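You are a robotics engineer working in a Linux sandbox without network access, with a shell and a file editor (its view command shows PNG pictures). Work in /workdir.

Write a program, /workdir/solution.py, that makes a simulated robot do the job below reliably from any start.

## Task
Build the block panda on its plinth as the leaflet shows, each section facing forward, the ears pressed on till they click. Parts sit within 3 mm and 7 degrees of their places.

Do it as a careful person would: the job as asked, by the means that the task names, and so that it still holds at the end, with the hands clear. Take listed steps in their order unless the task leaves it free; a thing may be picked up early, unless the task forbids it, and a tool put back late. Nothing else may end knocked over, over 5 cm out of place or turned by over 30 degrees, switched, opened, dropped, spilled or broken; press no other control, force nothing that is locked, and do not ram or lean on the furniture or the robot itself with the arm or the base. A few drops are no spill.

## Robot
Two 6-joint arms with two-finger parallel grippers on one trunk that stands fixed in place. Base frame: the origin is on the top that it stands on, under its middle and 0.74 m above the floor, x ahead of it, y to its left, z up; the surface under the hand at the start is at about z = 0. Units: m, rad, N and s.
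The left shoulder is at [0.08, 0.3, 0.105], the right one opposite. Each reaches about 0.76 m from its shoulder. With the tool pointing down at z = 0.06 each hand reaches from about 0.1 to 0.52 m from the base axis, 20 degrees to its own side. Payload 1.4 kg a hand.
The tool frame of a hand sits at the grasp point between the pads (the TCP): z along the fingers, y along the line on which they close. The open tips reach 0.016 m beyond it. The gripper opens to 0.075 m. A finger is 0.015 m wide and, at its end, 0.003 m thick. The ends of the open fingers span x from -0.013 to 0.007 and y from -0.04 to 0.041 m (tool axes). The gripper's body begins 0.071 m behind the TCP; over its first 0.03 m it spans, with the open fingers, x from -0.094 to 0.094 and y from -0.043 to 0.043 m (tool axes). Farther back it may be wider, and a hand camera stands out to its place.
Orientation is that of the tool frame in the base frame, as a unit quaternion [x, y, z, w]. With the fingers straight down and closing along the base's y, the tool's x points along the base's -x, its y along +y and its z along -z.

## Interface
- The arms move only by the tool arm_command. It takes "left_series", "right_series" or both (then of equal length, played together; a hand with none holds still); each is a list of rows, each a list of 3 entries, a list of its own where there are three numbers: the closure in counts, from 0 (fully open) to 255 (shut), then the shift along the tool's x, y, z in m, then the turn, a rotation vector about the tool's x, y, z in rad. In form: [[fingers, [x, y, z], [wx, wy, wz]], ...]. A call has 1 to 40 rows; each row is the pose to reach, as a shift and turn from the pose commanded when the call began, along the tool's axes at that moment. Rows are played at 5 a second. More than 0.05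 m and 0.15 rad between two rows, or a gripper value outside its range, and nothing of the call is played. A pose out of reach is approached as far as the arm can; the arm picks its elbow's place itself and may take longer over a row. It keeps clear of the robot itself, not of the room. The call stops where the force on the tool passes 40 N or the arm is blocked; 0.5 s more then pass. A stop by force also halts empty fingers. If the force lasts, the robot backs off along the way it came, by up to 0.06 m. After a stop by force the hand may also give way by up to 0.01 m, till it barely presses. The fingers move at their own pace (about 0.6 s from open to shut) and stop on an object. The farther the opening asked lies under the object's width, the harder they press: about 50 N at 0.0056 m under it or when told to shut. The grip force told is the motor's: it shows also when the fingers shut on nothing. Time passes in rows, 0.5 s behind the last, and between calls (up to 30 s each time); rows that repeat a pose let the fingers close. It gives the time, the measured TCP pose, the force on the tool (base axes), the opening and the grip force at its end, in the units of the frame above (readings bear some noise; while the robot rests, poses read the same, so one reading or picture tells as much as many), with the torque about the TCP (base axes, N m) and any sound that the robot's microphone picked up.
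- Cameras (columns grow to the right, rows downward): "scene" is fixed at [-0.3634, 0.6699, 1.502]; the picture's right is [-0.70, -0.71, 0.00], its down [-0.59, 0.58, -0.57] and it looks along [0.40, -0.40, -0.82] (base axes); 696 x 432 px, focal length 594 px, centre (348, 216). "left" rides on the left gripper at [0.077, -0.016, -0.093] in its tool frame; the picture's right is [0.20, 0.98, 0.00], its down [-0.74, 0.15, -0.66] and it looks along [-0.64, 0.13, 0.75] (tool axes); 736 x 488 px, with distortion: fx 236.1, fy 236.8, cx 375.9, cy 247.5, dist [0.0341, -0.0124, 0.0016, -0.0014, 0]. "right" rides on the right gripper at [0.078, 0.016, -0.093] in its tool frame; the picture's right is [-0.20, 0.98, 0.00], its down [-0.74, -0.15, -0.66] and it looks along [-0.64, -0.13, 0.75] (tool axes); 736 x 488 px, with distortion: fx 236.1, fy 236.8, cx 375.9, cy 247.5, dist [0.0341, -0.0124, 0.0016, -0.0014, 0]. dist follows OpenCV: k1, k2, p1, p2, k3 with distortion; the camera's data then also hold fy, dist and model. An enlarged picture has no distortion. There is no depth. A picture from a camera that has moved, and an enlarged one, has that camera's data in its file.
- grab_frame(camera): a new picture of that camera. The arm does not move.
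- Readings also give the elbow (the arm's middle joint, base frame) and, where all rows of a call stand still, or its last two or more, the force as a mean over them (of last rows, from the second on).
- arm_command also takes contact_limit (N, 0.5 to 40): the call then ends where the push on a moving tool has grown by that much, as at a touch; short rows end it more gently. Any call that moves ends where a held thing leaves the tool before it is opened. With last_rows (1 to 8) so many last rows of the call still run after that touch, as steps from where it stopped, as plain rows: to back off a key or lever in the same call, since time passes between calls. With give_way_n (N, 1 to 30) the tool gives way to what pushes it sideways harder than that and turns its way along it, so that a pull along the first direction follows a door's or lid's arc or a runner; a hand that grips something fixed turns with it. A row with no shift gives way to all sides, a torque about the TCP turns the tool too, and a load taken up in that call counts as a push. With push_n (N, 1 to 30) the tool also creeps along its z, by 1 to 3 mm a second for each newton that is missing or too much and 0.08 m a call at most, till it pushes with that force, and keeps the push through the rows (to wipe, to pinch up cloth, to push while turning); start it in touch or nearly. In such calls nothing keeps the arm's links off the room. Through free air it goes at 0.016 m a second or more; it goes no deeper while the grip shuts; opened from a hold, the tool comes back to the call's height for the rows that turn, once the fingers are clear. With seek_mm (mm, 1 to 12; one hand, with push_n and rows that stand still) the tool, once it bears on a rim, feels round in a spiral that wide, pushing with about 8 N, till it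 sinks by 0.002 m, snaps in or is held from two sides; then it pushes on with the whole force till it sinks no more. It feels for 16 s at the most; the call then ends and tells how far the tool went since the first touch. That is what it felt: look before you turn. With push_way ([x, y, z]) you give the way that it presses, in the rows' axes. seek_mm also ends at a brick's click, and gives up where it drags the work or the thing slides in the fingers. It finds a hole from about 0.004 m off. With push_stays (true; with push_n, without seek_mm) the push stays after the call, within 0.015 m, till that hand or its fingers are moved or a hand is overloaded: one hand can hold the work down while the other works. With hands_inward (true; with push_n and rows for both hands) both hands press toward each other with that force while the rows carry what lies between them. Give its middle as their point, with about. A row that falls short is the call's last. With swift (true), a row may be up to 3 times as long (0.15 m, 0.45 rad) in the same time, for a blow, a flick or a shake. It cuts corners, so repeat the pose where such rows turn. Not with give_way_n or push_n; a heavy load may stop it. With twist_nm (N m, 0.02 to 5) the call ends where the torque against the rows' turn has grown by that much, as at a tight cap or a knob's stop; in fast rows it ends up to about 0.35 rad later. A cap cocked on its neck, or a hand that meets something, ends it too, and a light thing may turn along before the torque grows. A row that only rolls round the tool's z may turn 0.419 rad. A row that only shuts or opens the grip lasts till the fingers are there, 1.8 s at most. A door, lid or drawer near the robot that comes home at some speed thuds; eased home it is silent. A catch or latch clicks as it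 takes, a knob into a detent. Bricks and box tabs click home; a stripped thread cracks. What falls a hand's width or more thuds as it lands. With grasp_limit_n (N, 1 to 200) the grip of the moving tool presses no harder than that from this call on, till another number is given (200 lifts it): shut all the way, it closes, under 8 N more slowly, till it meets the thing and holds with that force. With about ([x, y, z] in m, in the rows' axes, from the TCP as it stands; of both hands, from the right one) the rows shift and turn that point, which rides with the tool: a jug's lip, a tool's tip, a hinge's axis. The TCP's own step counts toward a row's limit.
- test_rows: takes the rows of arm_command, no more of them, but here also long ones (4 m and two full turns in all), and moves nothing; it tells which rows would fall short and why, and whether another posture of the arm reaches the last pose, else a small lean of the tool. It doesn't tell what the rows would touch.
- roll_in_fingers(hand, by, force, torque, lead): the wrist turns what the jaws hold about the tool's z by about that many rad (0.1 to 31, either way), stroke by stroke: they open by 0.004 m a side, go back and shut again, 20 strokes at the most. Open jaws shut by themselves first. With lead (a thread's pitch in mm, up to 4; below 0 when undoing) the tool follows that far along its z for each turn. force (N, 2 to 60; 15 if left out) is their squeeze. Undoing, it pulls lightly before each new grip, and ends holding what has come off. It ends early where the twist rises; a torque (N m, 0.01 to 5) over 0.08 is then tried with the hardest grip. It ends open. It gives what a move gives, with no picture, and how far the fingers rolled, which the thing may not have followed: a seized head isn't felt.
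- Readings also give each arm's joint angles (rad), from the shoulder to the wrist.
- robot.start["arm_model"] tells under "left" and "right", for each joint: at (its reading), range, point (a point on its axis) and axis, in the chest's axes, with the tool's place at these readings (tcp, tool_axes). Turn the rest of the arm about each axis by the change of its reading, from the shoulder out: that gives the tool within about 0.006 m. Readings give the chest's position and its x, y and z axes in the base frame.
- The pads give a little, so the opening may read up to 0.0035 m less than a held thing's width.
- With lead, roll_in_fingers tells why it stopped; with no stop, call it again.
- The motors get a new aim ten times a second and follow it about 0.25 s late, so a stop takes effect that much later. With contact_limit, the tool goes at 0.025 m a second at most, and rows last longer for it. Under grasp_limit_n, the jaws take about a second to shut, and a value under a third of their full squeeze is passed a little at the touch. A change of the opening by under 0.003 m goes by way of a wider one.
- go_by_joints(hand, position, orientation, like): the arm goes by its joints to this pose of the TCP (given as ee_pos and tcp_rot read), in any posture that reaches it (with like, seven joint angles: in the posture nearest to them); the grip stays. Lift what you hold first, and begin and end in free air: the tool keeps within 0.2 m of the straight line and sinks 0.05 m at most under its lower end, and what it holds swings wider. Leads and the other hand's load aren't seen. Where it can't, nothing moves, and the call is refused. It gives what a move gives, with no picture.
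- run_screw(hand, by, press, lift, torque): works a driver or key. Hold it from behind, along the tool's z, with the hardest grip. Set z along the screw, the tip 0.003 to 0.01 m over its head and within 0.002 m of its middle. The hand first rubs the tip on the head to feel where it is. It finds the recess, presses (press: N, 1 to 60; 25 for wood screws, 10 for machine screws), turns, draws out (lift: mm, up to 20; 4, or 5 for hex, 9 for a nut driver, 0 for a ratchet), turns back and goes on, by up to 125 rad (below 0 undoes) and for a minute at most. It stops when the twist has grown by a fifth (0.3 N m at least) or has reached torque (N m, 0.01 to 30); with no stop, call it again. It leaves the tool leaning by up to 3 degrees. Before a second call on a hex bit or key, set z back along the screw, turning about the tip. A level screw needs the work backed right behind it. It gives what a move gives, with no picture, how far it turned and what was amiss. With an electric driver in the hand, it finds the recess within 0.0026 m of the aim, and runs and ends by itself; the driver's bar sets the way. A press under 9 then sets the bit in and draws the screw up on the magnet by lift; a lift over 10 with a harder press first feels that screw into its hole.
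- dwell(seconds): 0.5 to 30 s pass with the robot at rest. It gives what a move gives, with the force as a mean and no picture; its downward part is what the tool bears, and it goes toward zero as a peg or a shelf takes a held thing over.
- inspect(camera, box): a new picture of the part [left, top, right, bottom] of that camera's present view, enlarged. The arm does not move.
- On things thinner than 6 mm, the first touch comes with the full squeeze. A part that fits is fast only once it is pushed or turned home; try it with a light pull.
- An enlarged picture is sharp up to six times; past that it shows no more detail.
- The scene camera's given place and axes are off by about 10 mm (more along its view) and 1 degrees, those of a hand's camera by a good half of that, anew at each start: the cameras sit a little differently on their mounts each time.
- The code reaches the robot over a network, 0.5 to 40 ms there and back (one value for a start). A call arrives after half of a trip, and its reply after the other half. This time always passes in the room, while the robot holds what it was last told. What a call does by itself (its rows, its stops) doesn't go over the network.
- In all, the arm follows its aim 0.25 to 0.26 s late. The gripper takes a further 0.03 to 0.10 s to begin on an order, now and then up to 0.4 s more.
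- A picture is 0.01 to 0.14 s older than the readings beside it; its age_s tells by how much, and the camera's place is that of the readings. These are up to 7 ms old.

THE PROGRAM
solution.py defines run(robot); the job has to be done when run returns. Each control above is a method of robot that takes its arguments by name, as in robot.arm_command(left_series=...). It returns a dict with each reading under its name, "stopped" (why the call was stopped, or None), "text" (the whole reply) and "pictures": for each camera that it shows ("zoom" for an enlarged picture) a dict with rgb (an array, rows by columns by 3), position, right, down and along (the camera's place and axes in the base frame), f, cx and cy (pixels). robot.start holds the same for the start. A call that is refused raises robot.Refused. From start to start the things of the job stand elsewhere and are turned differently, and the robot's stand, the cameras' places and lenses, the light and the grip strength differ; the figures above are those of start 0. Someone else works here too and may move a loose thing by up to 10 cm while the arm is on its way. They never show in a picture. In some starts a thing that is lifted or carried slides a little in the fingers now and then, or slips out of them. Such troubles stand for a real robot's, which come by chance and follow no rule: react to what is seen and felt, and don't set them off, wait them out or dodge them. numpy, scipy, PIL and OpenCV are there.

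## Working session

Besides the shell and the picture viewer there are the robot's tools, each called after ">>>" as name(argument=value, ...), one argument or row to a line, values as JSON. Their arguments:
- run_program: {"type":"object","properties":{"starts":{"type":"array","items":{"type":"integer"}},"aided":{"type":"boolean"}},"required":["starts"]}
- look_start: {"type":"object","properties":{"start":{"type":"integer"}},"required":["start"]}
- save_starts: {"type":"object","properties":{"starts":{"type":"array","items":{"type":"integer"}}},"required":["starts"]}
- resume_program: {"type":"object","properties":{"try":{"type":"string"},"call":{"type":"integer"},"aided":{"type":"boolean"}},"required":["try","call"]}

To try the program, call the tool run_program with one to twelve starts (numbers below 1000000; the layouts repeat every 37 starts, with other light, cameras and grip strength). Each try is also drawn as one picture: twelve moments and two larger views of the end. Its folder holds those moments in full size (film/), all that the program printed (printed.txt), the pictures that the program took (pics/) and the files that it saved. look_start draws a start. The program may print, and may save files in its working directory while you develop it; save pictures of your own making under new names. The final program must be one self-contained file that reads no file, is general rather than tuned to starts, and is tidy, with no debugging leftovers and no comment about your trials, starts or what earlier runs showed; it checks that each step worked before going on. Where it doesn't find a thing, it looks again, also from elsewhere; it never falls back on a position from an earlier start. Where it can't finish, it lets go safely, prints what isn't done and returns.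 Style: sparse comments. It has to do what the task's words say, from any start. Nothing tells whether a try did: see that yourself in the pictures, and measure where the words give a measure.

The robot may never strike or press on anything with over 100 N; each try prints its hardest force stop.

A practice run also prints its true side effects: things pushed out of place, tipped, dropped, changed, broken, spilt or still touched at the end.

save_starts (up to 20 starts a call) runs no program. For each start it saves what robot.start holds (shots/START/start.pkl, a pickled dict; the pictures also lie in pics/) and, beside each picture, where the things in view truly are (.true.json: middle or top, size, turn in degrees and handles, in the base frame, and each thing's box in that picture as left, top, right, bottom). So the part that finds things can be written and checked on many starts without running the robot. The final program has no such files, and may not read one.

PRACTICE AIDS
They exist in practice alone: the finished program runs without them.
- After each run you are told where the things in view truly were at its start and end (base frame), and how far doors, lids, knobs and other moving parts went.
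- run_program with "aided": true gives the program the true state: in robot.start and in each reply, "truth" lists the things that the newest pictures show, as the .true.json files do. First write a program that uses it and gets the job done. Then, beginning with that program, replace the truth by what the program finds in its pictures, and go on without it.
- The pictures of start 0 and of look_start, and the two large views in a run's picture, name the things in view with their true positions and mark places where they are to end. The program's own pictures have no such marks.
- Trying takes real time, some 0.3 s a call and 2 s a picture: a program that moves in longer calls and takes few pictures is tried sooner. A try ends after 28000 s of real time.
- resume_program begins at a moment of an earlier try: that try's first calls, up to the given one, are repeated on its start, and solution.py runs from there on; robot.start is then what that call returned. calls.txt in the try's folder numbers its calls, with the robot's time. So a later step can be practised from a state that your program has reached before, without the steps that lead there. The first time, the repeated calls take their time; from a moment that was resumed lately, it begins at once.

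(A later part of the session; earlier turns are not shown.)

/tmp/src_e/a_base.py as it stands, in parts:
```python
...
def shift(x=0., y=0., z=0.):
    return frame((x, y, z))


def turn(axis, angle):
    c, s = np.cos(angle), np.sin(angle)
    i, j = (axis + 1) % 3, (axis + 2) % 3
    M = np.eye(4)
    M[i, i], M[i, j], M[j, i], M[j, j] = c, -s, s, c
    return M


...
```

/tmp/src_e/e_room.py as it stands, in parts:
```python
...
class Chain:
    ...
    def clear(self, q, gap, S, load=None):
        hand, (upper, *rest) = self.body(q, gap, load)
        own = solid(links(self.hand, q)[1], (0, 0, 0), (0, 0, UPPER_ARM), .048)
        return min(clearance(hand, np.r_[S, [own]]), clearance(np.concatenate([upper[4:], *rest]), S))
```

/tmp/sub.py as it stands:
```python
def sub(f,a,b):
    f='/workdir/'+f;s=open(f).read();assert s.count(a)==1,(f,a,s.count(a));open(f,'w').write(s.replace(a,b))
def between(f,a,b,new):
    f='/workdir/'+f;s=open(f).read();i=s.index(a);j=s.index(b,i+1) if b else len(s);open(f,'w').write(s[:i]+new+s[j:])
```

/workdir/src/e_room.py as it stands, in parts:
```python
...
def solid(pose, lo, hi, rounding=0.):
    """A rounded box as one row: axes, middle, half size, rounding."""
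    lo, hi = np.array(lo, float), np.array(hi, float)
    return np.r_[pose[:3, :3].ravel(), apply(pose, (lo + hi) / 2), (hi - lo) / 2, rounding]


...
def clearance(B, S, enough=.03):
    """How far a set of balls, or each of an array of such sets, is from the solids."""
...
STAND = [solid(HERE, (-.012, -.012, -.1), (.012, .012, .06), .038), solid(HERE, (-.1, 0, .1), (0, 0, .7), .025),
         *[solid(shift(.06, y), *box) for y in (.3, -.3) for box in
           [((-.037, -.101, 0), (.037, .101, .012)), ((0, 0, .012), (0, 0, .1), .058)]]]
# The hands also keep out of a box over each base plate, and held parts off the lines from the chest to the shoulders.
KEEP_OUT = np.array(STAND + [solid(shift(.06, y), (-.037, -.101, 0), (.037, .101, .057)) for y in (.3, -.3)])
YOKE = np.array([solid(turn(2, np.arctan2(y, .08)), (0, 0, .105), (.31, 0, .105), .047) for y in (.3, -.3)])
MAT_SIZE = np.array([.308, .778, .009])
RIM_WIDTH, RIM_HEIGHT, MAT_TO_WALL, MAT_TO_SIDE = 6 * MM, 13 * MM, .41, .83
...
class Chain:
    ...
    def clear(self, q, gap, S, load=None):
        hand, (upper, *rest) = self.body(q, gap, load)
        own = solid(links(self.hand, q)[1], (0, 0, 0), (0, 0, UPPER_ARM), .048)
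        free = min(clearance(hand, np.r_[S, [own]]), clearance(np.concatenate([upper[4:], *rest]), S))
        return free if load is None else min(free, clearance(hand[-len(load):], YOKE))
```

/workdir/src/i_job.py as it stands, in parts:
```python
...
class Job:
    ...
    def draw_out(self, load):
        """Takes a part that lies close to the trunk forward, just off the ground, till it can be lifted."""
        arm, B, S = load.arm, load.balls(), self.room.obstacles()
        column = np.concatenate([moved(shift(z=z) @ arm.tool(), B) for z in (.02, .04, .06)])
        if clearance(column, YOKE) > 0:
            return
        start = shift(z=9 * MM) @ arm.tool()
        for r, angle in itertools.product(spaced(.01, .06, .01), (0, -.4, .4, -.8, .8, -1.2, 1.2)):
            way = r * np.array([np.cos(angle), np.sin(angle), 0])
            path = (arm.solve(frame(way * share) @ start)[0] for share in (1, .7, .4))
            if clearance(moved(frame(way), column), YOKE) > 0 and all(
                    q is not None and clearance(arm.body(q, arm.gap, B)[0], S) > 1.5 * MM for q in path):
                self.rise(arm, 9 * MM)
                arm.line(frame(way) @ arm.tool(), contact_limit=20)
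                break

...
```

>>> run_program(
  starts=[118,121,124,127],
)

```text
start 118: the program ran to its end; ended at 137 s after 80 calls; force stops 0; side effects: none; picture: runs/039_start118/film.png
truly, at the start (base frame, m): weighted plinth middle [0.32, 0.226, 0.022], turned 87.0 degrees; hip section middle [0.088, 0.477, 0.017], turned -72.0 degrees; belly section middle [0.422, 0.065, 0.029], turned -136.0 degrees; panda arm middle [0.315, 0.38, 0.036], turned -90.0 degrees; panda leg middle [0.402, 0.4, 0.023], turned -100.0 degrees; panda foot middle [0.21, 0.429, 0.021], turned 121.0 degrees; panda arm middle [0.455, 0.168, 0.036], turned -94.0 degrees; panda leg middle [0.328, 0.001, 0.023], turned -56.0 degrees; panda foot middle [0.439, 0.262, 0.021], turned 87.0 degrees; shoulder section middle [0.449, 0.53, 0.026], turned 89.0 degrees; panda scarf middle [0.232, -0.121, 0.023], turned -62.0 degrees; snout section middle [0.356, 0.528, 0.026], turned -37.0 degrees; eye section middle [0.448, -0.094, 0.026], turned 138.0 degrees; head top middle [0.345, -0.11, 0.023], turned -90.0 degrees; panda ear middle [0.558, 0.458, 0.012], turned 156.0 degrees; panda ear middle [0.123, 0.088, 0.012], turned 39.0 degrees
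truly, at the end (base frame, m): weighted plinth middle [0.32, 0.226, 0.022], turned 87.0 degrees; hip section middle [0.088, 0.477, 0.017], turned -72.0 degrees; belly section middle [0.422, 0.065, 0.029], turned -136.0 degrees; panda arm middle [0.315, 0.38, 0.036], turned -90.0 degrees; panda leg middle [0.402, 0.4, 0.023], turned -100.0 degrees; panda foot middle [0.21, 0.429, 0.021], turned 121.0 degrees; panda arm middle [0.455, 0.168, 0.036], turned -94.0 degrees; panda leg middle [0.328, 0.001, 0.023], turned -56.0 degrees; panda foot middle [0.439, 0.262, 0.021], turned 87.0 degrees; shoulder section middle [0.449, 0.53, 0.026], turned 89.0 degrees; snout section middle [0.356, 0.528, 0.026], turned -37.0 degrees; eye section middle [0.448, -0.094, 0.026], turned 138.0 degrees; head top middle [0.345, -0.11, 0.023], turned -90.0 degrees; panda ear middle [0.558, 0.458, 0.012], turned 156.0 degrees; panda ear middle [0.123, 0.088, 0.012], turned 39.0 degrees; green project board middle [0.345, 0.205, 0.007], turned -90.0 degrees
n 16 max err [19.4 15.1  0.7  0.4  0.5  2.3] bad [('snout', 'snout', [0.34, 0.54, 0.02], [-19.0, 13.0, -0.0, 0.0, 0.0, 2.0]), ('shoulder', 'shoulder', [0.43, 0.55, 0.02], [-19.0, 16.0, -1.0, -0.0, 0.0, 2.0]), ('ear', 'ear', [0.54, 0.48, 0.01], [-17.0, 20.0, 0.0, -0.0, 0.0, 2.0])]
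survey views 19 real 243
Traceback (most recent call last):
  File "<string>", line 51, in run
  File "/workdir/src/i_job.py", line 527, in run
    job.build()
    ~~~~~~~~~^^
  File "/workdir/src/i_job.py", line 463, in build
    self.advance(n)
    ~~~~~~~~~~~~^^^
  File "<string>", line 41, in advance
KeyError: 'last'
real 243 calls 80

start 121: the program ran to its end; ended at 115 s after 72 calls; force stops 0; side effects: none; picture: runs/039_start121/film.png
truly, at the start (base frame, m): weighted plinth middle [0.365, 0.205, 0.022], turned -90.0 degrees; hip section middle [0.081, 0.484, 0.017], turned 65.0 degrees; belly section middle [0.136, 0.156, 0.02], turned 72.0 degrees; panda arm middle [0.369, 0.339, 0.036], turned -80.0 degrees; panda leg middle [0.223, 0.297, 0.023], turned -114.0 degrees; panda foot middle [0.288, 0.389, 0.021], turned -171.0 degrees; panda arm middle [0.245, 0.224, 0.036], turned 0.0 degrees; panda leg middle [0.133, 0.051, 0.014], turned -156.0 degrees; panda foot middle [0.443, 0.015, 0.021], turned 38.0 degrees; shoulder section middle [0.453, 0.495, 0.026], turned -90.0 degrees; panda scarf middle [0.245, -0.11, 0.023], turned -90.0 degrees; snout section middle [0.232, 0.628, 0.017], turned -180.0 degrees; eye section middle [0.535, -0.129, 0.017], turned -89.0 degrees; head top middle [0.446, -0.105, 0.023], turned 63.0 degrees; panda ear middle [0.228, 0.388, 0.021], turned 128.0 degrees; panda ear middle [0.297, -0.019, 0.021], turned 172.0 degrees
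truly, at the end (base frame, m): weighted plinth middle [0.365, 0.205, 0.022], turned -90.0 degrees; hip section middle [0.081, 0.484, 0.017], turned 65.0 degrees; belly section middle [0.136, 0.156, 0.02], turned 72.0 degrees; panda arm middle [0.369, 0.339, 0.036], turned -80.0 degrees; panda leg middle [0.223, 0.297, 0.023], turned -114.0 degrees; panda foot middle [0.288, 0.389, 0.021], turned -171.0 degrees; panda arm middle [0.245, 0.224, 0.036], turned 0.0 degrees; panda leg middle [0.133, 0.051, 0.014], turned -156.0 degrees; panda foot middle [0.443, 0.015, 0.021], turned 38.0 degrees; shoulder section middle [0.453, 0.495, 0.026], turned -90.0 degrees; panda scarf middle [0.245, -0.11, 0.023], turned -90.0 degrees; snout section middle [0.232, 0.628, 0.017], turned -180.0 degrees; eye section middle [0.535, -0.129, 0.017], turned -89.0 degrees; head top middle [0.446, -0.105, 0.023], turned 63.0 degrees; panda ear middle [0.228, 0.388, 0.021], turned 128.0 degrees; panda ear middle [0.297, -0.019, 0.021], turned 172.0 degrees
n 16 max err [15.9  7.5  1.6  0.7  1.2  1.6] bad []
survey views 17 real 222
Traceback (most recent call last):
  File "<string>", line 51, in run
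  File "/workdir/src/i_job.py", line 527, in run
    job.build()
    ~~~~~~~~~^^
  File "/workdir/src/i_job.py", line 463, in build
    self.advance(n)
    ~~~~~~~~~~~~^^^
  File "<string>", line 41, in advance
KeyError: 'last'
real 222 calls 72

start 124: the program ran to its end; ended at 152 s after 86 calls; force stops 0; side effects: none; picture: runs/039_start124/film.png
truly, at the start (base frame, m): weighted plinth middle [0.312, 0.224, 0.022], turned -1.0 degrees; hip section middle [0.226, 0.404, 0.026], turned -72.0 degrees; belly section middle [0.39, 0.08, 0.029], turned -90.0 degrees; panda arm middle [0.484, 0.548, 0.027], turned 175.0 degrees; panda leg middle [0.425, 0.431, 0.023], turned 161.0 degrees; panda foot middle [0.16, 0.375, 0.021], turned -21.0 degrees; panda arm middle [0.323, 0.1, 0.036], turned -52.0 degrees; panda leg middle [-0.011, 0.087, 0.014], turned -80.0 degrees; shoulder section middle [0.382, 0.57, 0.026], turned 149.0 degrees; panda scarf middle [0.218, 0.089, 0.023], turned 161.0 degrees; snout section middle [0.207, 0.593, 0.026], turned -68.0 degrees; eye section middle [0.395, -0.06, 0.026], turned -90.0 degrees; head top middle [0.267, -0.037, 0.023], turned 78.0 degrees; panda ear middle [0.319, 0.335, 0.021], turned 70.0 degrees; panda ear middle [0.167, 0.189, 0.021], turned -35.0 degrees; green project board middle [0.295, 0.255, 0.007], turned -90.0 degrees
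truly, at the end (base frame, m): weighted plinth middle [0.312, 0.224, 0.022], turned -1.0 degrees; hip section middle [0.226, 0.404, 0.026], turned -72.0 degrees; belly section middle [0.39, 0.08, 0.029], turned -90.0 degrees; panda arm middle [0.484, 0.548, 0.027], turned 175.0 degrees; panda leg middle [0.425, 0.431, 0.023], turned 161.0 degrees; panda foot middle [0.16, 0.375, 0.021], turned -21.0 degrees; panda arm middle [0.323, 0.1, 0.036], turned -52.0 degrees; panda leg middle [-0.011, 0.087, 0.014], turned -80.0 degrees; panda foot middle [0.116, 0.448, 0.012], turned 178.0 degrees; shoulder section middle [0.382, 0.57, 0.026], turned 149.0 degrees; panda scarf middle [0.218, 0.089, 0.023], turned 161.0 degrees; snout section middle [0.207, 0.593, 0.026], turned -68.0 degrees; eye section middle [0.395, -0.06, 0.026], turned -90.0 degrees; head top middle [0.267, -0.037, 0.023], turned 78.0 degrees; panda ear middle [0.319, 0.335, 0.021], turned 70.0 degrees; panda ear middle [0.167, 0.189, 0.021], turned -35.0 degrees
n 16 max err [15.6 16.2  1.1  0.4  0.3  2.7] bad [('shoulder', 'shoulder', [0.37, 0.58, 0.02], [-15.0, 14.0, -0.0, 0.0, 0.0, 2.0]), ('arm', 'arm', [0.47, 0.57, 0.03], [-13.0, 18.0, -0.0, 0.0, 0.0, 2.0]), ('foot', 'foot', [0.11, 0.45, 0.01], [-53.0, 76.0, -9.0, -0.0, -0.0, -159.0])]
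survey views 22 real 267
Traceback (most recent call last):
  File "<string>", line 51, in run
  File "/workdir/src/i_job.py", line 527, in run
    job.build()
    ~~~~~~~~~^^
  File "/workdir/src/i_job.py", line 463, in build
    self.advance(n)
    ~~~~~~~~~~~~^^^
  File "<string>", line 41, in advance
KeyError: 'last'
real 267 calls 86

start 127: the program ran to its end; ended at 138 s after 80 calls; force stops 0; side effects: none; picture: runs/039_start127/film.png
truly, at the start (base frame, m): weighted plinth middle [0.365, 0.205, 0.022], turned -90.0 degrees; hip section middle [0.251, 0.444, 0.026], turned 99.0 degrees; belly section middle [0.548, -0.068, 0.02], turned 109.0 degrees; panda arm middle [0.12, 0.51, 0.027], turned -64.0 degrees; panda leg middle [0.416, 0.383, 0.023], turned -138.0 degrees; panda foot middle [0.313, 0.338, 0.021], turned -124.0 degrees; panda arm middle [0.22, 0.15, 0.036], turned -81.0 degrees; panda leg middle [0.399, 0.057, 0.023], turned 89.0 degrees; panda foot middle [0.135, 0.211, 0.012], turned 178.0 degrees; shoulder section middle [0.426, 0.499, 0.026], turned 92.0 degrees; panda scarf middle [0.275, -0.117, 0.023], turned -86.0 degrees; snout section middle [0.333, 0.555, 0.026], turned -157.0 degrees; eye section middle [0.445, -0.11, 0.026], turned -90.0 degrees; head top middle [0.4, -0.009, 0.023], turned -13.0 degrees; panda ear middle [0.204, 0.62, 0.012], turned -162.0 degrees; panda ear middle [0.334, 0.058, 0.021], turned 40.0 degrees
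truly, at the end (base frame, m): weighted plinth middle [0.365, 0.205, 0.022], turned -90.0 degrees; hip section middle [0.251, 0.444, 0.026], turned 99.0 degrees; belly section middle [0.548, -0.068, 0.02], turned 109.0 degrees; panda arm middle [0.12, 0.51, 0.027], turned -64.0 degrees; panda leg middle [0.416, 0.383, 0.023], turned -138.0 degrees; panda foot middle [0.313, 0.338, 0.021], turned -124.0 degrees; panda arm middle [0.22, 0.15, 0.036], turned -81.0 degrees; panda leg middle [0.399, 0.057, 0.023], turned 89.0 degrees; panda foot middle [0.135, 0.211, 0.012], turned 178.0 degrees; shoulder section middle [0.426, 0.499, 0.026], turned 92.0 degrees; panda scarf middle [0.275, -0.117, 0.023], turned -86.0 degrees; snout section middle [0.333, 0.555, 0.026], turned -157.0 degrees; eye section middle [0.445, -0.11, 0.026], turned -90.0 degrees; head top middle [0.4, -0.009, 0.023], turned -13.0 degrees; panda ear middle [0.204, 0.62, 0.012], turned -162.0 degrees; panda ear middle [0.334, 0.058, 0.021], turned 40.0 degrees
n 16 max err [9.  4.1 1.8 0.6 0.7 1.1] bad [('scarf', 'head', [0.27, -0.12, 0.02], [-129.0, -108.0, -0.0, -0.0, 0.0, -73.0])]
survey views 18 real 254
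Traceback (most recent call last):
  File "<string>", line 51, in run
  File "/workdir/src/i_job.py", line 527, in run
    job.build()
    ~~~~~~~~~^^
  File "/workdir/src/i_job.py", line 463, in build
    self.advance(n)
    ~~~~~~~~~~~~^^^
  File "<string>", line 41, in advance
KeyError: 'last'
real 254 calls 80
```

```bash
cd /workdir && ls -d runs/*_start{13,50,87}; for d in runs/*_start{13,50}; do [ -f $d/detail.txt ] && { echo == $d; grep -n -A22 -E "^travel.* \[ ?-?0\.0[0-4]? " $d/detail.txt | grep -v "reach [lr]" | cut -c1-220 | head -60; }; done
```

```text
runs/020_start13
runs/025_start50
runs/027_start50
runs/028_start50
== runs/020_start13
397:travel 4.5s left [-0.01  0.09  0.06] [ 0.1  0.1  1.1 -0.3 -0.   0.4]
398-  refit 133 0.3s leg [1.03 0.96 0.51] [ 1.3 -4.   3.2 -0.6  1.2  0.2]
399-  play l 2 {'contact_limit': 20} err [ 0.7 -0.1 -0.8  0.3 -0.1  0. ] F [-1.  0.  1.] gap 64.5  
400-  play l 6 {'contact_limit': 12} err [ 0.2 -0.1 -0.  -0.1  0.1 -0.1] F [-0. -1.  1.] gap 64.5  
401-  play l 3  err [-0.3 -0.6 -0.1  0.2 -0.1  0. ] F [ 0.  1. -0.] gap 55.6  
402-  play l 4  err [-0.4  0.5 -1.3  0.1  0.   0. ] F [-0. -0. -2.] gap 55.6  
403-  refit 134 0.2s leg [0.96 0.98 0.42] [ 0.4  0.6  0.3 -0.1 -0.9  1.4]
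404- grip [ 0.4   0.54 -0.69 -1.47 -0.25 -0.6 ]
405-  play l 20  err [-0.1 -0.5  2.6 -0.2  0.2 -0.2] F [-1. -0.  1.] gap 55.6  
406-travel 8.7s left [0.2  0.   0.06] [-0.1 -0.5  2.6 -0.2  0.2 -0.2]
407-  play l 3 {'contact_limit': 20} err [-0.6  1.  -0.9 -0.2  0.  -0.2] F [-0.  0.  1.] gap 55.6  
408-  play l 6 {'contact_limit': 12} err [-0.3 -0.8  7.5  0.1 -0.4  0.2] F [-0.  4.  1.] gap 55.6 STOP stopped in row 5 (left hand): the force on the tool changed by as much 
409-  play l 4 {'contact_limit': 19} err [ 1.3 -0.1  6.8 -0.2 -0.5  0. ] F [-1.  1.  2.] gap 55.6 STOP stopped in row 4 (left hand): the force on the tool changed by as much 
410-  play l 3  err [ 0.  -0.  -0.4 -0.  -0.   0. ] F [0. 1. 1.] gap 66.7  
411-  play l 5  err [-0.   0.1 -1.7  0.   0.  -0. ] F [-0.  0. -2.] gap 66.7  
412-  refit 135 0.4s leg [1.03 0.96 0.52] [-0.2 -1.   0.5 -0.1  0.1 -0.7]
413-STATE call 307 built 6 t 378 156
414-PLAN 0.3s ('leg', 'left', True, 0, 32, 'tilt', 0, -1)
415-  play l 19  err [-0.2 -1.   1.8 -0.2 -0.1  0.2] F [-0.  0.  0.] gap 40.5  
416-travel 4.9s left [ 0.2  -0.    0.07] [-0.2 -1.   1.8 -0.2 -0.1  0.2]
417-  refit 137 0.3s leg [1.05 0.94 0.51] [-1.5 -3.4 -4.6 -1.   0.9  0.3]
418-  play l 2 {'contact_limit': 20} err [-0.6  1.6 -0.5  0.3  0.4 -0. ] F [ 2. -2.  0.] gap 40.5  
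419-  play l 6 {'contact_limit': 12} err [ 0.4  0.   0.4 -0.1  0.  -0. ] F [0. 0. 1.] gap 40.5  
== runs/027_start50
== runs/028_start50
453:travel 4.5s left [-0.01  0.09  0.06] [ 0.4 -0.6  1.   0.   0.4  0.2]
454-  refit 196 0.3s leg [1.03 0.96 0.5 ] [ 3.8 -1.   2.9 -0.2  0.7  0.2]
455-  play l 2 {'contact_limit': 20} err [-0.5  0.3 -1.1 -0.2 -0.6 -0.4] F [-0.  1.  1.] gap 65.5  
456-  play l 6 {'contact_limit': 12} err [-0.5  1.4  1.2  0.3  0.   0.2] F [ 1. -0.  1.] gap 65.5  
457-  play l 3  err [-0.4 -0.7  0.  -0.3  0.2 -0. ] F [-0. -1. -0.] gap 55.4  
458-  play l 4  err [ 0.9  0.4 -0.9  0.2 -0.1  0. ] F [ 0. -0. -2.] gap 55.4  
459-  refit 197 0.3s leg [0.97 0.98 0.34] [ 0.3  1.4  0.   0.3 -0.6  0.3]
460- grip [ 0.41  0.58  1.05 -0.72 -0.09  0.14]
461-  play l 21  err [-0.9 -0.4 -0.1 -0.1  0.4  0.2] F [-1. -1.  0.] gap 55.4  
462-travel 8.3s left [0.31 0.08 0.06] [-0.9 -0.4 -0.1 -0.1  0.4  0.2]
463-  refit 198 0.2s leg [0.97 0.95 0.5 ] [ 0.5 -0.2 -0.2  0.   0.  -0.1]
464-  play l 2 {'contact_limit': 20} err [-0.6 -0.3 -0.3  0.1 -0.1 -0.2] F [ 0. -0. -0.] gap 55.4  
465-  play l 7 {'contact_limit': 12} err [ 1.8 -1.7  5.2 -0.5 -0.6 -0.2] F [-1.  0.  2.] gap 55.4 STOP stopped in row 7 (left hand): the force on the tool changed by as much 
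466-  play l 3  err [-0.3  0.3 -1.1  0.1  0.1 -0. ] F [-1. -0.  1.] gap 65.5  
467-  play l 4  err [ 1.  -0.  -0.4 -0.1 -0.1  0. ] F [ 0. -1. -2.] gap 65.5  
468-  refit 199 0.3s leg [1.03 0.95 0.57] [-0.5 -0.6  0.4 -0.4  0.8 -0.3]
469-STATE call 315 built 6 t 467 467
470-PLAN 0.2s ('leg', 'left', True, 0, 32, 'tilt', 1, -1)
471-  play l 18  err [0.2 0.4 0.5 0.1 0.  0.2] F [-1.  2.  0.] gap 40.5  
472-travel 3.0s left [0.32 0.08 0.07] [0.2 0.4 0.5 0.1 0.  0.2]
473-  refit 201 0.3s leg [1.05 0.86 0.48] [-2.7  0.6 -0.1  1.1 -0.8  0. ]
474-  play l 2 {'contact_limit': 20} err [-1.1 -0.2  0.6 -0.2  0.5 -0.5] F [ 0. -0.  1.] gap 40.5  
475-  play l 6 {'contact_limit': 12} err [ 0.3  0.5  0.4  0.2 -0.3  0.3] F [ 0. -1.  1.] gap 40.5  ls: cannot access 'runs/*_start87': No such file or directory
```

```bash
cd /workdir && python - <<'E'
exec(open('/workdir/dev/sub.py').read())
between('src/e_room.py','# The hands also keep out','MAT_SIZE =','''# The hands also keep out of a box over each base plate, and parts are not lifted into the nook beside it.
KEEP_OUT = np.array(STAND + [solid(shift(.06, y), (-.037, -.101, 0), (.037, .101, .057)) for y in (.3, -.3)])
NOOKS = np.array([solid(turn(2, np.arctan2(y, .08)), (.17, 0, .105), (.26, 0, .105), .047) for y in (.3, -.3)])
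''')
sub('src/e_room.py','''        free = min(clearance(hand, np.r_[S, [own]]), clearance(np.concatenate([upper[4:], *rest]), S))
        return free if load is None else min(free, clearance(hand[-len(load):], YOKE))''','''        return min(clearance(hand, np.r_[S, [own]]), clearance(np.concatenate([upper[4:], *rest]), S))''')
s=open('src/i_job.py').read().replace('YOKE','NOOKS').replace('close to the trunk forward','close to a shoulder forward');open('src/i_job.py','w').write(s)
E
python dev/build.py; awk 'length>120' solution.py; cp solution.py /tmp/sol_f.py; python -c "import ast;ast.parse(open('solution.py').read())"; python -m pyflakes solution.py 2>&1 | head; head -60 solution.py
```

```text
python3.13: No module named pyflakes
"""Builds the block panda on its plinth, guided by the two hand cameras."""
import collections
import contextlib
import functools
import itertools

import cv2
import numpy as np
from scipy.sparse.csgraph import dijkstra
from scipy.spatial import ConvexHull
from scipy.spatial.distance import cdist
from scipy.spatial.transform import Rotation

MM = 1e-3
DEG = np.pi / 180
UP = np.array([0., 0, 1])


# ---------------------------------------------------------------- geometry

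def rot(v):
    return cv2.Rodrigues(np.asarray(v, float))[0]


def rotvec(R):
    return Rotation.from_matrix(R[:3, :3]).as_rotvec()


def frame(p=(0, 0, 0), R=np.eye(3)):
    M = np.eye(4)
    M[:3, :3], M[:3, 3] = R, p
    return M


def shift(x=0., y=0., z=0.):
    return frame((x, y, z))


def turn(axis, angle):
    c, s = np.cos(angle), np.sin(angle)
    i, j = (axis + 1) % 3, (axis + 2) % 3
    M = np.eye(4)
    M[i, i], M[i, j], M[j, i], M[j, j] = c, -s, s, c
    return M


def inv(M):
    return frame(-M[:3, :3].T @ M[:3, 3], M[:3, :3].T)


def apply(M, P):
    """Points moved by one pose, or by each of an array of poses."""
    if M.ndim > 2:
        return P @ M[..., :3, :3].swapaxes(-1, -2) + M[..., None, :3, 3]
    return np.asarray(P) @ M[:3, :3].T + M[:3, 3]


def nudge(M, d):
    """M shifted by d[:3] and turned about its own origin by d[3:], in the outer axes."""
    U, _, V = np.linalg.svd(rot(d[3:]) @ M[:3, :3])
```

>>> run_program(
  starts=[153,161,129,130],
)

```text
start 153: the program ran to its end; ended at 842 s after 557 calls; force stops 0; side effects: none; picture: runs/040_start153/film.png
truly, at the start (base frame, m): weighted plinth middle [0.365, -0.095, 0.022], turned -90.0 degrees; hip section middle [0.392, 0.109, 0.026], turned 77.0 degrees; belly section middle [0.231, -0.115, 0.029], turned -48.0 degrees; panda arm middle [0.095, 0.18, 0.027], turned -98.0 degrees; panda leg middle [0.315, 0.051, 0.023], turned 59.0 degrees; panda arm middle [0.471, -0.24, 0.036], turned -90.0 degrees; panda leg middle [0.402, -0.253, 0.023], turned -52.0 degrees; panda foot middle [0.596, -0.33, 0.012], turned -4.0 degrees; shoulder section middle [0.453, 0.195, 0.026], turned -90.0 degrees; panda scarf middle [0.264, -0.258, 0.023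], turned 102.0 degrees; snout section middle [0.281, 0.198, 0.026], turned -110.0 degrees; eye section middle [0.466, -0.37, 0.026], turned 94.0 degrees; head top middle [0.27, -0.418, 0.023], turned -5.0 degrees; panda ear middle [0.526, 0.255, 0.012], turned -114.0 degrees; panda ear middle [0.133, -0.122, 0.012], turned -33.0 degrees; green project board middle [0.345, -0.095, 0.007], turned -90.0 degrees
truly, at the end (base frame, m): weighted plinth middle [0.365, -0.095, 0.022], turned -90.0 degrees; hip section middle [0.401, -0.095, 0.042], turned 90.0 degrees; belly section middle [0.397, -0.095, 0.069], turned -90.0 degrees; panda arm middle [0.393, -0.15, 0.052], turned -90.0 degrees; panda leg middle [0.342, -0.118, 0.039], turned -90.0 degrees; panda foot middle [0.327, -0.072, 0.055], turned -90.0 degrees; panda arm middle [0.393, -0.04, 0.052], turned -90.0 degrees; panda leg middle [0.343, -0.072, 0.039], turned -90.0 degrees; panda foot middle [0.326, -0.119, 0.055], turned -90.0 degrees; shoulder section middle [0.401, -0.096, 0.096], turned -90.0 degrees; panda scarf middle [0.397, -0.096, 0.117], turned -90.0 degrees; snout section middle [0.394, -0.097, 0.138], turned -90.0 degrees; eye section middle [0.398, -0.096, 0.162], turned -89.0 degrees; head top middle [0.398, -0.096, 0.183], turned -89.0 degrees; panda ear middle [0.403, -0.128, 0.199], turned -89.0 degrees; panda ear middle [0.401, -0.064, 0.199], turned -88.0 degrees
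Step 4: the fingers do not get round the arm.
Step 4: the fingers do not get round the arm.
Step 10: a part has been moved.
The panda is built.

start 161: the program ran to its end; ended at 1022 s after 735 calls; force stops 0; side effects: none; picture: runs/040_start161/film.png
truly, at the start (base frame, m): weighted plinth middle [0.312, 0.224, 0.022], turned -1.0 degrees; hip section middle [0.226, 0.404, 0.026], turned -72.0 degrees; belly section middle [0.39, 0.08, 0.029], turned -90.0 degrees; panda arm middle [0.484, 0.548, 0.027], turned 175.0 degrees; panda leg middle [0.425, 0.431, 0.023], turned 161.0 degrees; panda foot middle [0.16, 0.375, 0.021], turned -21.0 degrees; panda arm middle [0.323, 0.1, 0.036], turned -52.0 degrees; panda leg middle [-0.011, 0.087, 0.014], turned -80.0 degrees; shoulder section middle [0.382, 0.57, 0.026], turned 149.0 degrees; panda scarf middle [0.218, 0.089, 0.023], turned 161.0 degrees; snout section middle [0.207, 0.593, 0.026], turned -68.0 degrees; eye section middle [0.395, -0.06, 0.026], turned -90.0 degrees; head top middle [0.267, -0.037, 0.023], turned 78.0 degrees; panda ear middle [0.319, 0.335, 0.021], turned 70.0 degrees; panda ear middle [0.167, 0.189, 0.021], turned -35.0 degrees; green project board middle [0.295, 0.255, 0.007], turned -90.0 degrees
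truly, at the end (base frame, m): weighted plinth middle [0.312, 0.224, 0.022], turned -1.0 degrees; hip section middle [0.313, 0.26, 0.042], turned 179.0 degrees; belly section middle [0.314, 0.257, 0.069], turned -2.0 degrees; panda arm middle [0.367, 0.251, 0.052], turned -1.0 degrees; panda leg middle [0.289, 0.202, 0.039], turned -1.0 degrees; panda foot middle [0.334, 0.185, 0.055], turned -1.0 degrees; panda arm middle [0.258, 0.254, 0.052], turned -1.0 degrees; panda leg middle [0.335, 0.201, 0.039], turned -2.0 degrees; panda foot middle [0.288, 0.186, 0.055], turned 0.0 degrees; shoulder section middle [0.314, 0.261, 0.096], turned 178.0 degrees; panda scarf middle [0.314, 0.257, 0.117], turned -1.0 degrees; snout section middle [0.314, 0.253, 0.138], turned 0.0 degrees; eye section middle [0.314, 0.256, 0.162], turned 0.0 degrees; head top middle [0.314, 0.256, 0.183], turned -1.0 degrees; panda ear middle [0.346, 0.26, 0.199], turned 179.0 degrees; panda ear middle [0.282, 0.261, 0.199], turned -1.0 degrees
Step 6: the leg has slipped out of the fingers.
Step 10: the scarf has slipped out of the fingers.
The panda is built.

start 129: the program ran to its end; ended at 730 s after 374 calls; force stops 0; side effects: none; picture: runs/040_start129/film.png
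truly, at the start (base frame, m): weighted plinth middle [0.365, 0.105, 0.022], turned -90.0 degrees; hip section middle [0.247, 0.181, 0.026], turned -74.0 degrees; belly section middle [0.549, -0.232, 0.02], turned 103.0 degrees; panda arm middle [0.294, 0.322, 0.036], turned -22.0 degrees; panda leg middle [0.418, 0.393, 0.023], turned -11.0 degrees; panda foot middle [0.268, 0.388, 0.021], turned -33.0 degrees; panda arm middle [0.139, -0.146, 0.027], turned 38.0 degrees; panda leg middle [0.121, 0.05, 0.014], turned -26.0 degrees; panda foot middle [0.448, -0.11, 0.021], turned 34.0 degrees; shoulder section middle [0.545, 0.467, 0.017], turned 90.0 degrees; panda scarf middle [0.25, -0.182, 0.023], turned -18.0 degrees; snout section middle [0.172, 0.553, 0.017], turned -165.0 degrees; eye section middle [0.445, -0.21, 0.026], turned -90.0 degrees; head top middle [0.302, -0.051, 0.023], turned 30.0 degrees; panda ear middle [0.375, 0.308, 0.021], turned 74.0 degrees; panda ear middle [0.233, 0.07, 0.021], turned -176.0 degrees
truly, at the end (base frame, m): weighted plinth middle [0.365, 0.105, 0.022], turned -90.0 degrees; hip section middle [0.401, 0.105, 0.042], turned -90.0 degrees; belly section middle [0.397, 0.106, 0.069], turned -90.0 degrees; panda arm middle [0.393, 0.16, 0.052], turned -90.0 degrees; panda leg middle [0.343, 0.129, 0.039], turned -91.0 degrees; panda foot middle [0.327, 0.129, 0.055], turned -90.0 degrees; panda arm middle [0.394, 0.051, 0.052], turned -90.0 degrees; panda leg middle [0.343, 0.081, 0.039], turned -90.0 degrees; panda foot middle [0.327, 0.081, 0.055], turned -90.0 degrees; shoulder section middle [0.401, 0.105, 0.096], turned -89.0 degrees; panda scarf middle [0.397, 0.105, 0.117], turned -89.0 degrees; snout section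 middle [0.394, 0.104, 0.138], turned -90.0 degrees; eye section middle [0.397, 0.104, 0.162], turned -90.0 degrees; head top middle [0.397, 0.104, 0.183], turned -91.0 degrees; panda ear middle [0.401, 0.072, 0.199], turned -91.0 degrees; panda ear middle [0.401, 0.136, 0.199], turned 90.0 degrees
The panda is built.

start 130: the program ran to its end; ended at 763 s after 404 calls; force stops 0; side effects: none; picture: runs/040_start130/film.png
truly, at the start (base frame, m): weighted plinth middle [0.365, -0.095, 0.022], turned -90.0 degrees; hip section middle [0.25, 0.009, 0.026], turned 102.0 degrees; belly section middle [0.44, -0.27, 0.029], turned -90.0 degrees; panda arm middle [0.427, 0.139, 0.036], turned -25.0 degrees; panda leg middle [0.34, 0.162, 0.023], turned -137.0 degrees; panda foot middle [0.301, 0.245, 0.021], turned -146.0 degrees; panda arm middle [0.377, -0.286, 0.036], turned -59.0 degrees; panda leg middle [0.225, -0.14, 0.023], turned 122.0 degrees; panda foot middle [0.474, -0.05, 0.021], turned 108.0 degrees; shoulder section middle [0.415, 0.264, 0.026], turned -7.0 degrees; panda scarf middle [0.232, -0.39, 0.023], turned -53.0 degrees; snout section middle [0.614, 0.184, 0.017], turned 157.0 degrees; eye section middle [0.451, -0.381, 0.026], turned 137.0 degrees; head top middle [0.334, -0.427, 0.023], turned 120.0 degrees; panda ear middle [0.277, 0.122, 0.021], turned -56.0 degrees; panda ear middle [0.276, -0.294, 0.021], turned -80.0 degrees
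truly, at the end (base frame, m): weighted plinth middle [0.365, -0.095, 0.022], turned -90.0 degrees; hip section middle [0.401, -0.094, 0.042], turned 90.0 degrees; belly section middle [0.398, -0.094, 0.069], turned -90.0 degrees; panda arm middle [0.393, -0.04, 0.052], turned -90.0 degrees; panda leg middle [0.342, -0.071, 0.039], turned -91.0 degrees; panda foot middle [0.327, -0.071, 0.055], turned -90.0 degrees; panda arm middle [0.394, -0.149, 0.052], turned -90.0 degrees; panda leg middle [0.342, -0.118, 0.039], turned -90.0 degrees; panda foot middle [0.326, -0.118, 0.055], turned -90.0 degrees; shoulder section middle [0.401, -0.093, 0.096], turned -90.0 degrees; panda scarf middle [0.397, -0.093, 0.117], turned -90.0 degrees; snout section middle [0.393, -0.093, 0.138], turned -90.0 degrees; eye section middle [0.396, -0.094, 0.162], turned -90.0 degrees; head top middle [0.396, -0.093, 0.183], turned -90.0 degrees; panda ear middle [0.4, -0.061, 0.199], turned -89.0 degrees; panda ear middle [0.401, -0.125, 0.199], turned 90.0 degrees
Step 6: a part has been moved.
Step 11: a part has been moved.
The panda is built.
```

View /workdir/runs/040_start161/film.png

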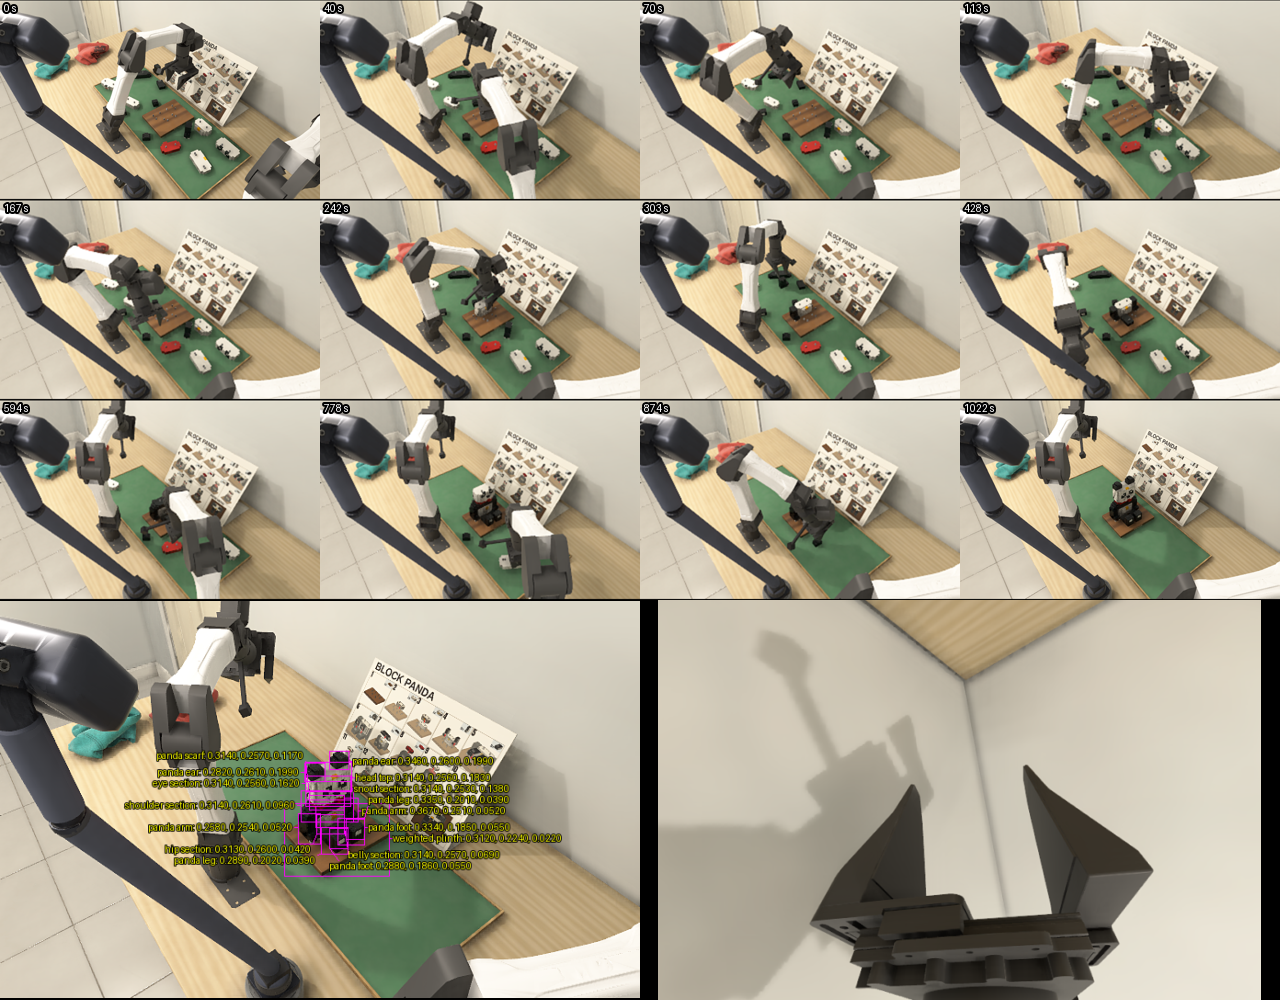

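>>> run_program(
  starts=[26,27,28,29,30],
)

```text
start 26: the program ran to its end; ended at 984 s after 518 calls; force stops 0; side effects: none; picture: runs/041_start26/film.png
truly, at the start (base frame, m): weighted plinth middle [0.39, 0.028, 0.022], turned -106.0 degrees; hip section middle [0.106, 0.065, 0.017], turned 108.0 degrees; belly section middle [0.449, -0.199, 0.029], turned 40.0 degrees; panda arm middle [0.145, 0.211, 0.027], turned -3.0 degrees; panda leg middle [0.581, 0.303, 0.014], turned -23.0 degrees; panda foot middle [0.222, 0.331, 0.021], turned 77.0 degrees; panda arm middle [0.242, 0.023, 0.036], turned -72.0 degrees; panda leg middle [0.353, -0.135, 0.023], turned -33.0 degrees; panda foot middle [0.243, -0.09, 0.021], turned -176.0 degrees; shoulder section middle [0.293, 0.233, 0.026], turned 16.0 degrees; panda scarf middle [0.262, -0.329, 0.023], turned 157.0 degrees; snout section middle [0.366, 0.348, 0.026], turned 34.0 degrees; eye section middle [0.448, -0.333, 0.026], turned -37.0 degrees; head top middle [0.249, -0.219, 0.023], turned 3.0 degrees; panda ear middle [0.23, 0.159, 0.021], turned 48.0 degrees; panda ear middle [0.361, -0.198, 0.021], turned -88.0 degrees
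truly, at the end (base frame, m): weighted plinth middle [0.39, 0.028, 0.022], turned -106.0 degrees; hip section middle [0.424, 0.018, 0.042], turned 74.0 degrees; belly section middle [0.421, 0.019, 0.069], turned -106.0 degrees; panda arm middle [0.401, -0.033, 0.052], turned -106.0 degrees; panda leg middle [0.361, 0.012, 0.039], turned -106.0 degrees; panda foot middle [0.345, 0.016, 0.055], turned -106.0 degrees; panda arm middle [0.432, 0.072, 0.052], turned -106.0 degrees; panda leg middle [0.374, 0.057, 0.039], turned -106.0 degrees; panda foot middle [0.358, 0.061, 0.055], turned -106.0 degrees; shoulder section middle [0.425, 0.018, 0.096], turned -106.0 degrees; panda scarf middle [0.422, 0.019, 0.117], turned -106.0 degrees; snout section middle [0.418, 0.019, 0.138], turned -106.0 degrees; eye section middle [0.422, 0.018, 0.162], turned -106.0 degrees; head top middle [0.422, 0.018, 0.183], turned -106.0 degrees; panda ear middle [0.434, 0.048, 0.199], turned 75.0 degrees; panda ear middle [0.417, -0.014, 0.199], turned -106.0 degrees
Step 9: the shoulder is not where it was.
Step 11: a part has been moved.
The panda is built.

start 27: the program ran to its end; ended at 1008 s after 493 calls; force stops 0; side effects: none; picture: runs/041_start27/film.png
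truly, at the start (base frame, m): weighted plinth middle [0.365, 0.305, 0.022], turned -90.0 degrees; hip section middle [0.363, 0.565, 0.026], turned -46.0 degrees; belly section middle [0.44, 0.13, 0.029], turned -90.0 degrees; panda arm middle [0.257, 0.568, 0.036], turned 19.0 degrees; panda leg middle [0.105, 0.469, 0.014], turned -125.0 degrees; panda foot middle [0.479, 0.486, 0.021], turned -113.0 degrees; panda arm middle [0.245, 0.37, 0.036], turned 104.0 degrees; panda leg middle [0.213, 0.268, 0.023], turned -169.0 degrees; panda foot middle [0.09, 0.112, 0.012], turned 132.0 degrees; shoulder section middle [0.465, 0.614, 0.026], turned 94.0 degrees; panda scarf middle [0.281, 0.105, 0.023], turned 21.0 degrees; snout section middle [0.325, 0.669, 0.026], turned -170.0 degrees; eye section middle [0.454, -0.014, 0.026], turned 58.0 degrees; head top middle [0.34, -0.034, 0.023], turned -2.0 degrees; panda ear middle [0.314, 0.446, 0.021], turned 140.0 degrees; panda ear middle [0.36, 0.174, 0.021], turned 119.0 degrees
truly, at the end (base frame, m): weighted plinth middle [0.365, 0.305, 0.022], turned -90.0 degrees; hip section middle [0.401, 0.305, 0.042], turned -90.0 degrees; belly section middle [0.396, 0.304, 0.069], turned -90.0 degrees; panda arm middle [0.393, 0.36, 0.052], turned -90.0 degrees; panda leg middle [0.342, 0.282, 0.039], turned -90.0 degrees; panda foot middle [0.325, 0.283, 0.055], turned -89.0 degrees; panda arm middle [0.393, 0.25, 0.052], turned -90.0 degrees; panda leg middle [0.342, 0.329, 0.039], turned -90.0 degrees; panda foot middle [0.326, 0.329, 0.055], turned -90.0 degrees; shoulder section middle [0.4, 0.304, 0.096], turned -90.0 degrees; snout section middle [0.392, 0.303, 0.138], turned -90.0 degrees; eye section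 middle [0.395, 0.303, 0.162], turned -90.0 degrees; head top middle [0.34, -0.034, 0.023], turned -2.0 degrees; panda ear middle [0.36, 0.174, 0.021], turned 119.0 degrees; green project board middle [0.345, 0.305, 0.007], turned -90.0 degrees
Step 9: the shoulder has slipped out of the fingers.
Step 13: there is no way to take the head.
Step 13: there is no way to take the head.
Step 13: there is no way to take the head.
Step 13: there is no way to take the head.
Step 13: there is no way to take the head.
Step 13: there is no way to take the head.
Step 13: there is no way to take the head.
Step 13: there is no way to take the head.
Step 13: there is no way to take the head.
Step 13: there is no way to take the head.
Step 13: there is no way to take the head.
Step 13: there is no way to take the head.
Step 13: there is no way to take the head.
Step 13: there is no way to take the head.
Step 13: there is no way to take the head.
Step 13: there is no way to take the head.
Step 13: there is no way to take the head.
Step 13: there is no way to take the head.
Not done, because there is no way to take the head. Not put on: head, ear, ear.

start 28: the program ran to its end; ended at 928 s after 631 calls; force stops 0; side effects: none; picture: runs/041_start28/film.png
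truly, at the start (base frame, m): weighted plinth middle [0.406, -0.004, 0.023], turned 2.0 degrees; hip section middle [0.236, 0.138, 0.026], turned 90.0 degrees; belly section middle [0.44, -0.17, 0.029], turned -90.0 degrees; panda arm middle [0.203, 0.244, 0.036], turned -179.0 degrees; panda leg middle [0.369, 0.171, 0.023], turned 92.0 degrees; panda foot middle [0.29, 0.163, 0.021], turned 14.0 degrees; panda arm middle [0.54, -0.331, 0.027], turned 113.0 degrees; panda leg middle [0.26, -0.022, 0.023], turned 49.0 degrees; panda foot middle [0.125, 0.045, 0.012], turned 113.0 degrees; shoulder section middle [0.453, 0.295, 0.026], turned -90.0 degrees; panda scarf middle [0.056, -0.154, 0.014], turned 60.0 degrees; snout section middle [0.327, 0.272, 0.026], turned 95.0 degrees; eye section middle [0.361, -0.342, 0.026], turned 23.0 degrees; head top middle [0.354, -0.22, 0.023], turned 129.0 degrees; panda ear middle [0.22, 0.353, 0.021], turned 159.0 degrees; panda ear middle [0.133, -0.141, 0.012], turned -33.0 degrees
truly, at the end (base frame, m): weighted plinth middle [0.406, -0.004, 0.023], turned 2.0 degrees; hip section middle [0.405, 0.031, 0.042], turned -178.0 degrees; belly section middle [0.405, 0.027, 0.069], turned 2.0 degrees; panda arm middle [0.46, 0.025, 0.054], turned 2.0 degrees; panda leg middle [0.43, -0.026, 0.04], turned 2.0 degrees; panda foot middle [0.382, -0.044, 0.056], turned 2.0 degrees; panda arm middle [0.35, 0.022, 0.052], turned 2.0 degrees; panda leg middle [0.383, -0.028, 0.039], turned 1.0 degrees; panda foot middle [0.43, -0.043, 0.056], turned 1.0 degrees; shoulder section middle [0.405, 0.031, 0.097], turned 1.0 degrees; panda scarf middle [0.406, 0.027, 0.118], turned 1.0 degrees; snout section middle [0.405, 0.023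, 0.138], turned 1.0 degrees; eye section middle [0.404, 0.028, 0.162], turned 1.0 degrees; head top middle [0.404, 0.028, 0.183], turned 1.0 degrees; panda ear middle [0.436, 0.032, 0.2], turned -178.0 degrees; panda ear middle [0.372, 0.031, 0.2], turned 1.0 degrees
The panda is built.

start 29: the program ran to its end; ended at 7668 s after 2863 calls; force stops 2, the hardest at 46 N; side effects: none; picture: runs/041_start29/film.png
truly, at the start (base frame, m): weighted plinth middle [0.365, 0.105, 0.022], turned -90.0 degrees; hip section middle [0.617, 0.377, 0.017], turned 91.0 degrees; belly section middle [0.352, -0.203, 0.029], turned 98.0 degrees; panda arm middle [0.15, 0.534, 0.012], turned -24.0 degrees; panda leg middle [0.462, 0.257, 0.023], turned 26.0 degrees; panda foot middle [0.245, 0.157, 0.021], turned 9.0 degrees; panda arm middle [0.122, -0.135, 0.027], turned -18.0 degrees; panda leg middle [0.229, 0.032, 0.023], turned -167.0 degrees; panda foot middle [0.116, 0.173, 0.012], turned -70.0 degrees; shoulder section middle [0.436, 0.428, 0.026], turned -64.0 degrees; panda scarf middle [0.241, -0.163, 0.023], turned 179.0 degrees; snout section middle [0.329, 0.45, 0.026], turned -67.0 degrees; eye section middle [0.555, -0.192, 0.017], turned -120.0 degrees; head top middle [0.444, -0.192, 0.023], turned -131.0 degrees; panda ear middle [0.351, 0.326, 0.021], turned -75.0 degrees; panda ear middle [0.241, -0.24, 0.021], turned -154.0 degrees
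truly, at the end (base frame, m): weighted plinth middle [0.365, 0.105, 0.022], turned -90.0 degrees; hip section middle [0.402, 0.104, 0.042], turned 90.0 degrees; belly section middle [0.397, 0.104, 0.069], turned -90.0 degrees; panda arm middle [0.394, 0.05, 0.052], turned -90.0 degrees; panda leg middle [0.342, 0.082, 0.039], turned -90.0 degrees; panda foot middle [0.327, 0.129, 0.055], turned -90.0 degrees; panda arm middle [0.393, 0.159, 0.052], turned -90.0 degrees; panda leg middle [0.343, 0.129, 0.039], turned -90.0 degrees; panda foot middle [0.326, 0.082, 0.055], turned -90.0 degrees; shoulder section middle [0.402, 0.104, 0.096], turned -89.0 degrees; panda scarf middle [0.398, 0.104, 0.117], turned -90.0 degrees; snout section middle [0.394, 0.103, 0.138], turned -90.0 degrees; eye section middle [0.555, -0.192, 0.017], turned -120.0 degrees; head top middle [0.444, -0.192, 0.023], turned -131.0 degrees; panda ear middle [0.351, 0.326, 0.021], turned -75.0 degrees; panda ear middle [0.241, -0.24, 0.021], turned -155.0 degrees
Step 1: the hip is not where it was.
Step 1: the fingers do not get round the hip.
Step 1: the left arm was stopped on its way.
Step 1: the hip is not where it was.
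Step 2: the belly has slipped out of the fingers.
Step 9: the shoulder has slipped out of the fingers.
Step 12: there is no way to take the eyes.
Step 12: the eyes is not to be found.
Step 12: the eyes is not to be found.
Step 12: the eyes is not to be found.
Step 12: the eyes is not to be found.
Step 12: the eyes is not to be found.
Step 12: the eyes is not to be found.
Step 12: the eyes is not to be found.
Step 12: the eyes is not to be found.
Step 12: the eyes is not to be found.
Step 12: the eyes is not to be found.
Step 12: the eyes is not to be found.
Step 12: the eyes is not to be found.
Step 12: the eyes is not to be found.
Step 12: the eyes is not to be found.
Step 12: the eyes is not to be found.
Step 12: the eyes is not to be found.
Step 12: the eyes is not to be found.
Not done, because the eyes is not to be found. Not put on: eyes, head, ear, ear.

start 30: the program ran to its end; ended at 753 s after 400 calls; force stops 0; side effects: none; picture: runs/041_start30/film.png
truly, at the start (base frame, m): weighted plinth middle [0.365, -0.045, 0.022], turned -90.0 degrees; hip section middle [0.233, 0.066, 0.026], turned -45.0 degrees; belly section middle [0.464, -0.254, 0.029], turned 45.0 degrees; panda arm middle [0.254, -0.021, 0.036], turned -6.0 degrees; panda leg middle [0.472, 0.027, 0.023], turned 176.0 degrees; panda foot middle [0.555, 0.256, 0.012], turned -52.0 degrees; panda arm middle [0.217, -0.176, 0.036], turned -65.0 degrees; panda leg middle [0.309, -0.196, 0.023], turned -159.0 degrees; panda foot middle [0.127, -0.211, 0.012], turned 24.0 degrees; shoulder section middle [0.365, 0.303, 0.026], turned -164.0 degrees; panda scarf middle [0.239, -0.306, 0.023], turned 171.0 degrees; snout section middle [0.363, 0.19, 0.026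], turned -100.0 degrees; eye section middle [0.44, -0.376, 0.026], turned -131.0 degrees; head top middle [0.345, -0.36, 0.023], turned -90.0 degrees; panda ear middle [0.255, 0.24, 0.021], turned 48.0 degrees; panda ear middle [0.432, -0.177, 0.021], turned -156.0 degrees
truly, at the end (base frame, m): weighted plinth middle [0.365, -0.045, 0.022], turned -90.0 degrees; hip section middle [0.401, -0.045, 0.042], turned -90.0 degrees; belly section middle [0.396, -0.044, 0.069], turned -90.0 degrees; panda arm middle [0.393, 0.01, 0.052], turned -89.0 degrees; panda leg middle [0.342, -0.068, 0.039], turned -91.0 degrees; panda foot middle [0.326, -0.021, 0.055], turned -90.0 degrees; panda arm middle [0.393, -0.099, 0.052], turned -90.0 degrees; panda leg middle [0.342, -0.021, 0.039], turned -91.0 degrees; panda foot middle [0.326, -0.067, 0.055], turned -93.0 degrees; shoulder section middle [0.4, -0.045, 0.096], turned 90.0 degrees; panda scarf middle [0.396, -0.045, 0.117], turned -90.0 degrees; snout section middle [0.392, -0.046, 0.138], turned -90.0 degrees; eye section middle [0.395, -0.045, 0.162], turned -90.0 degrees; head top middle [0.395, -0.045, 0.183], turned -90.0 degrees; panda ear middle [0.399, -0.013, 0.199], turned -90.0 degrees; panda ear middle [0.4, -0.077, 0.199], turned -89.0 degrees
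The panda is built.
```

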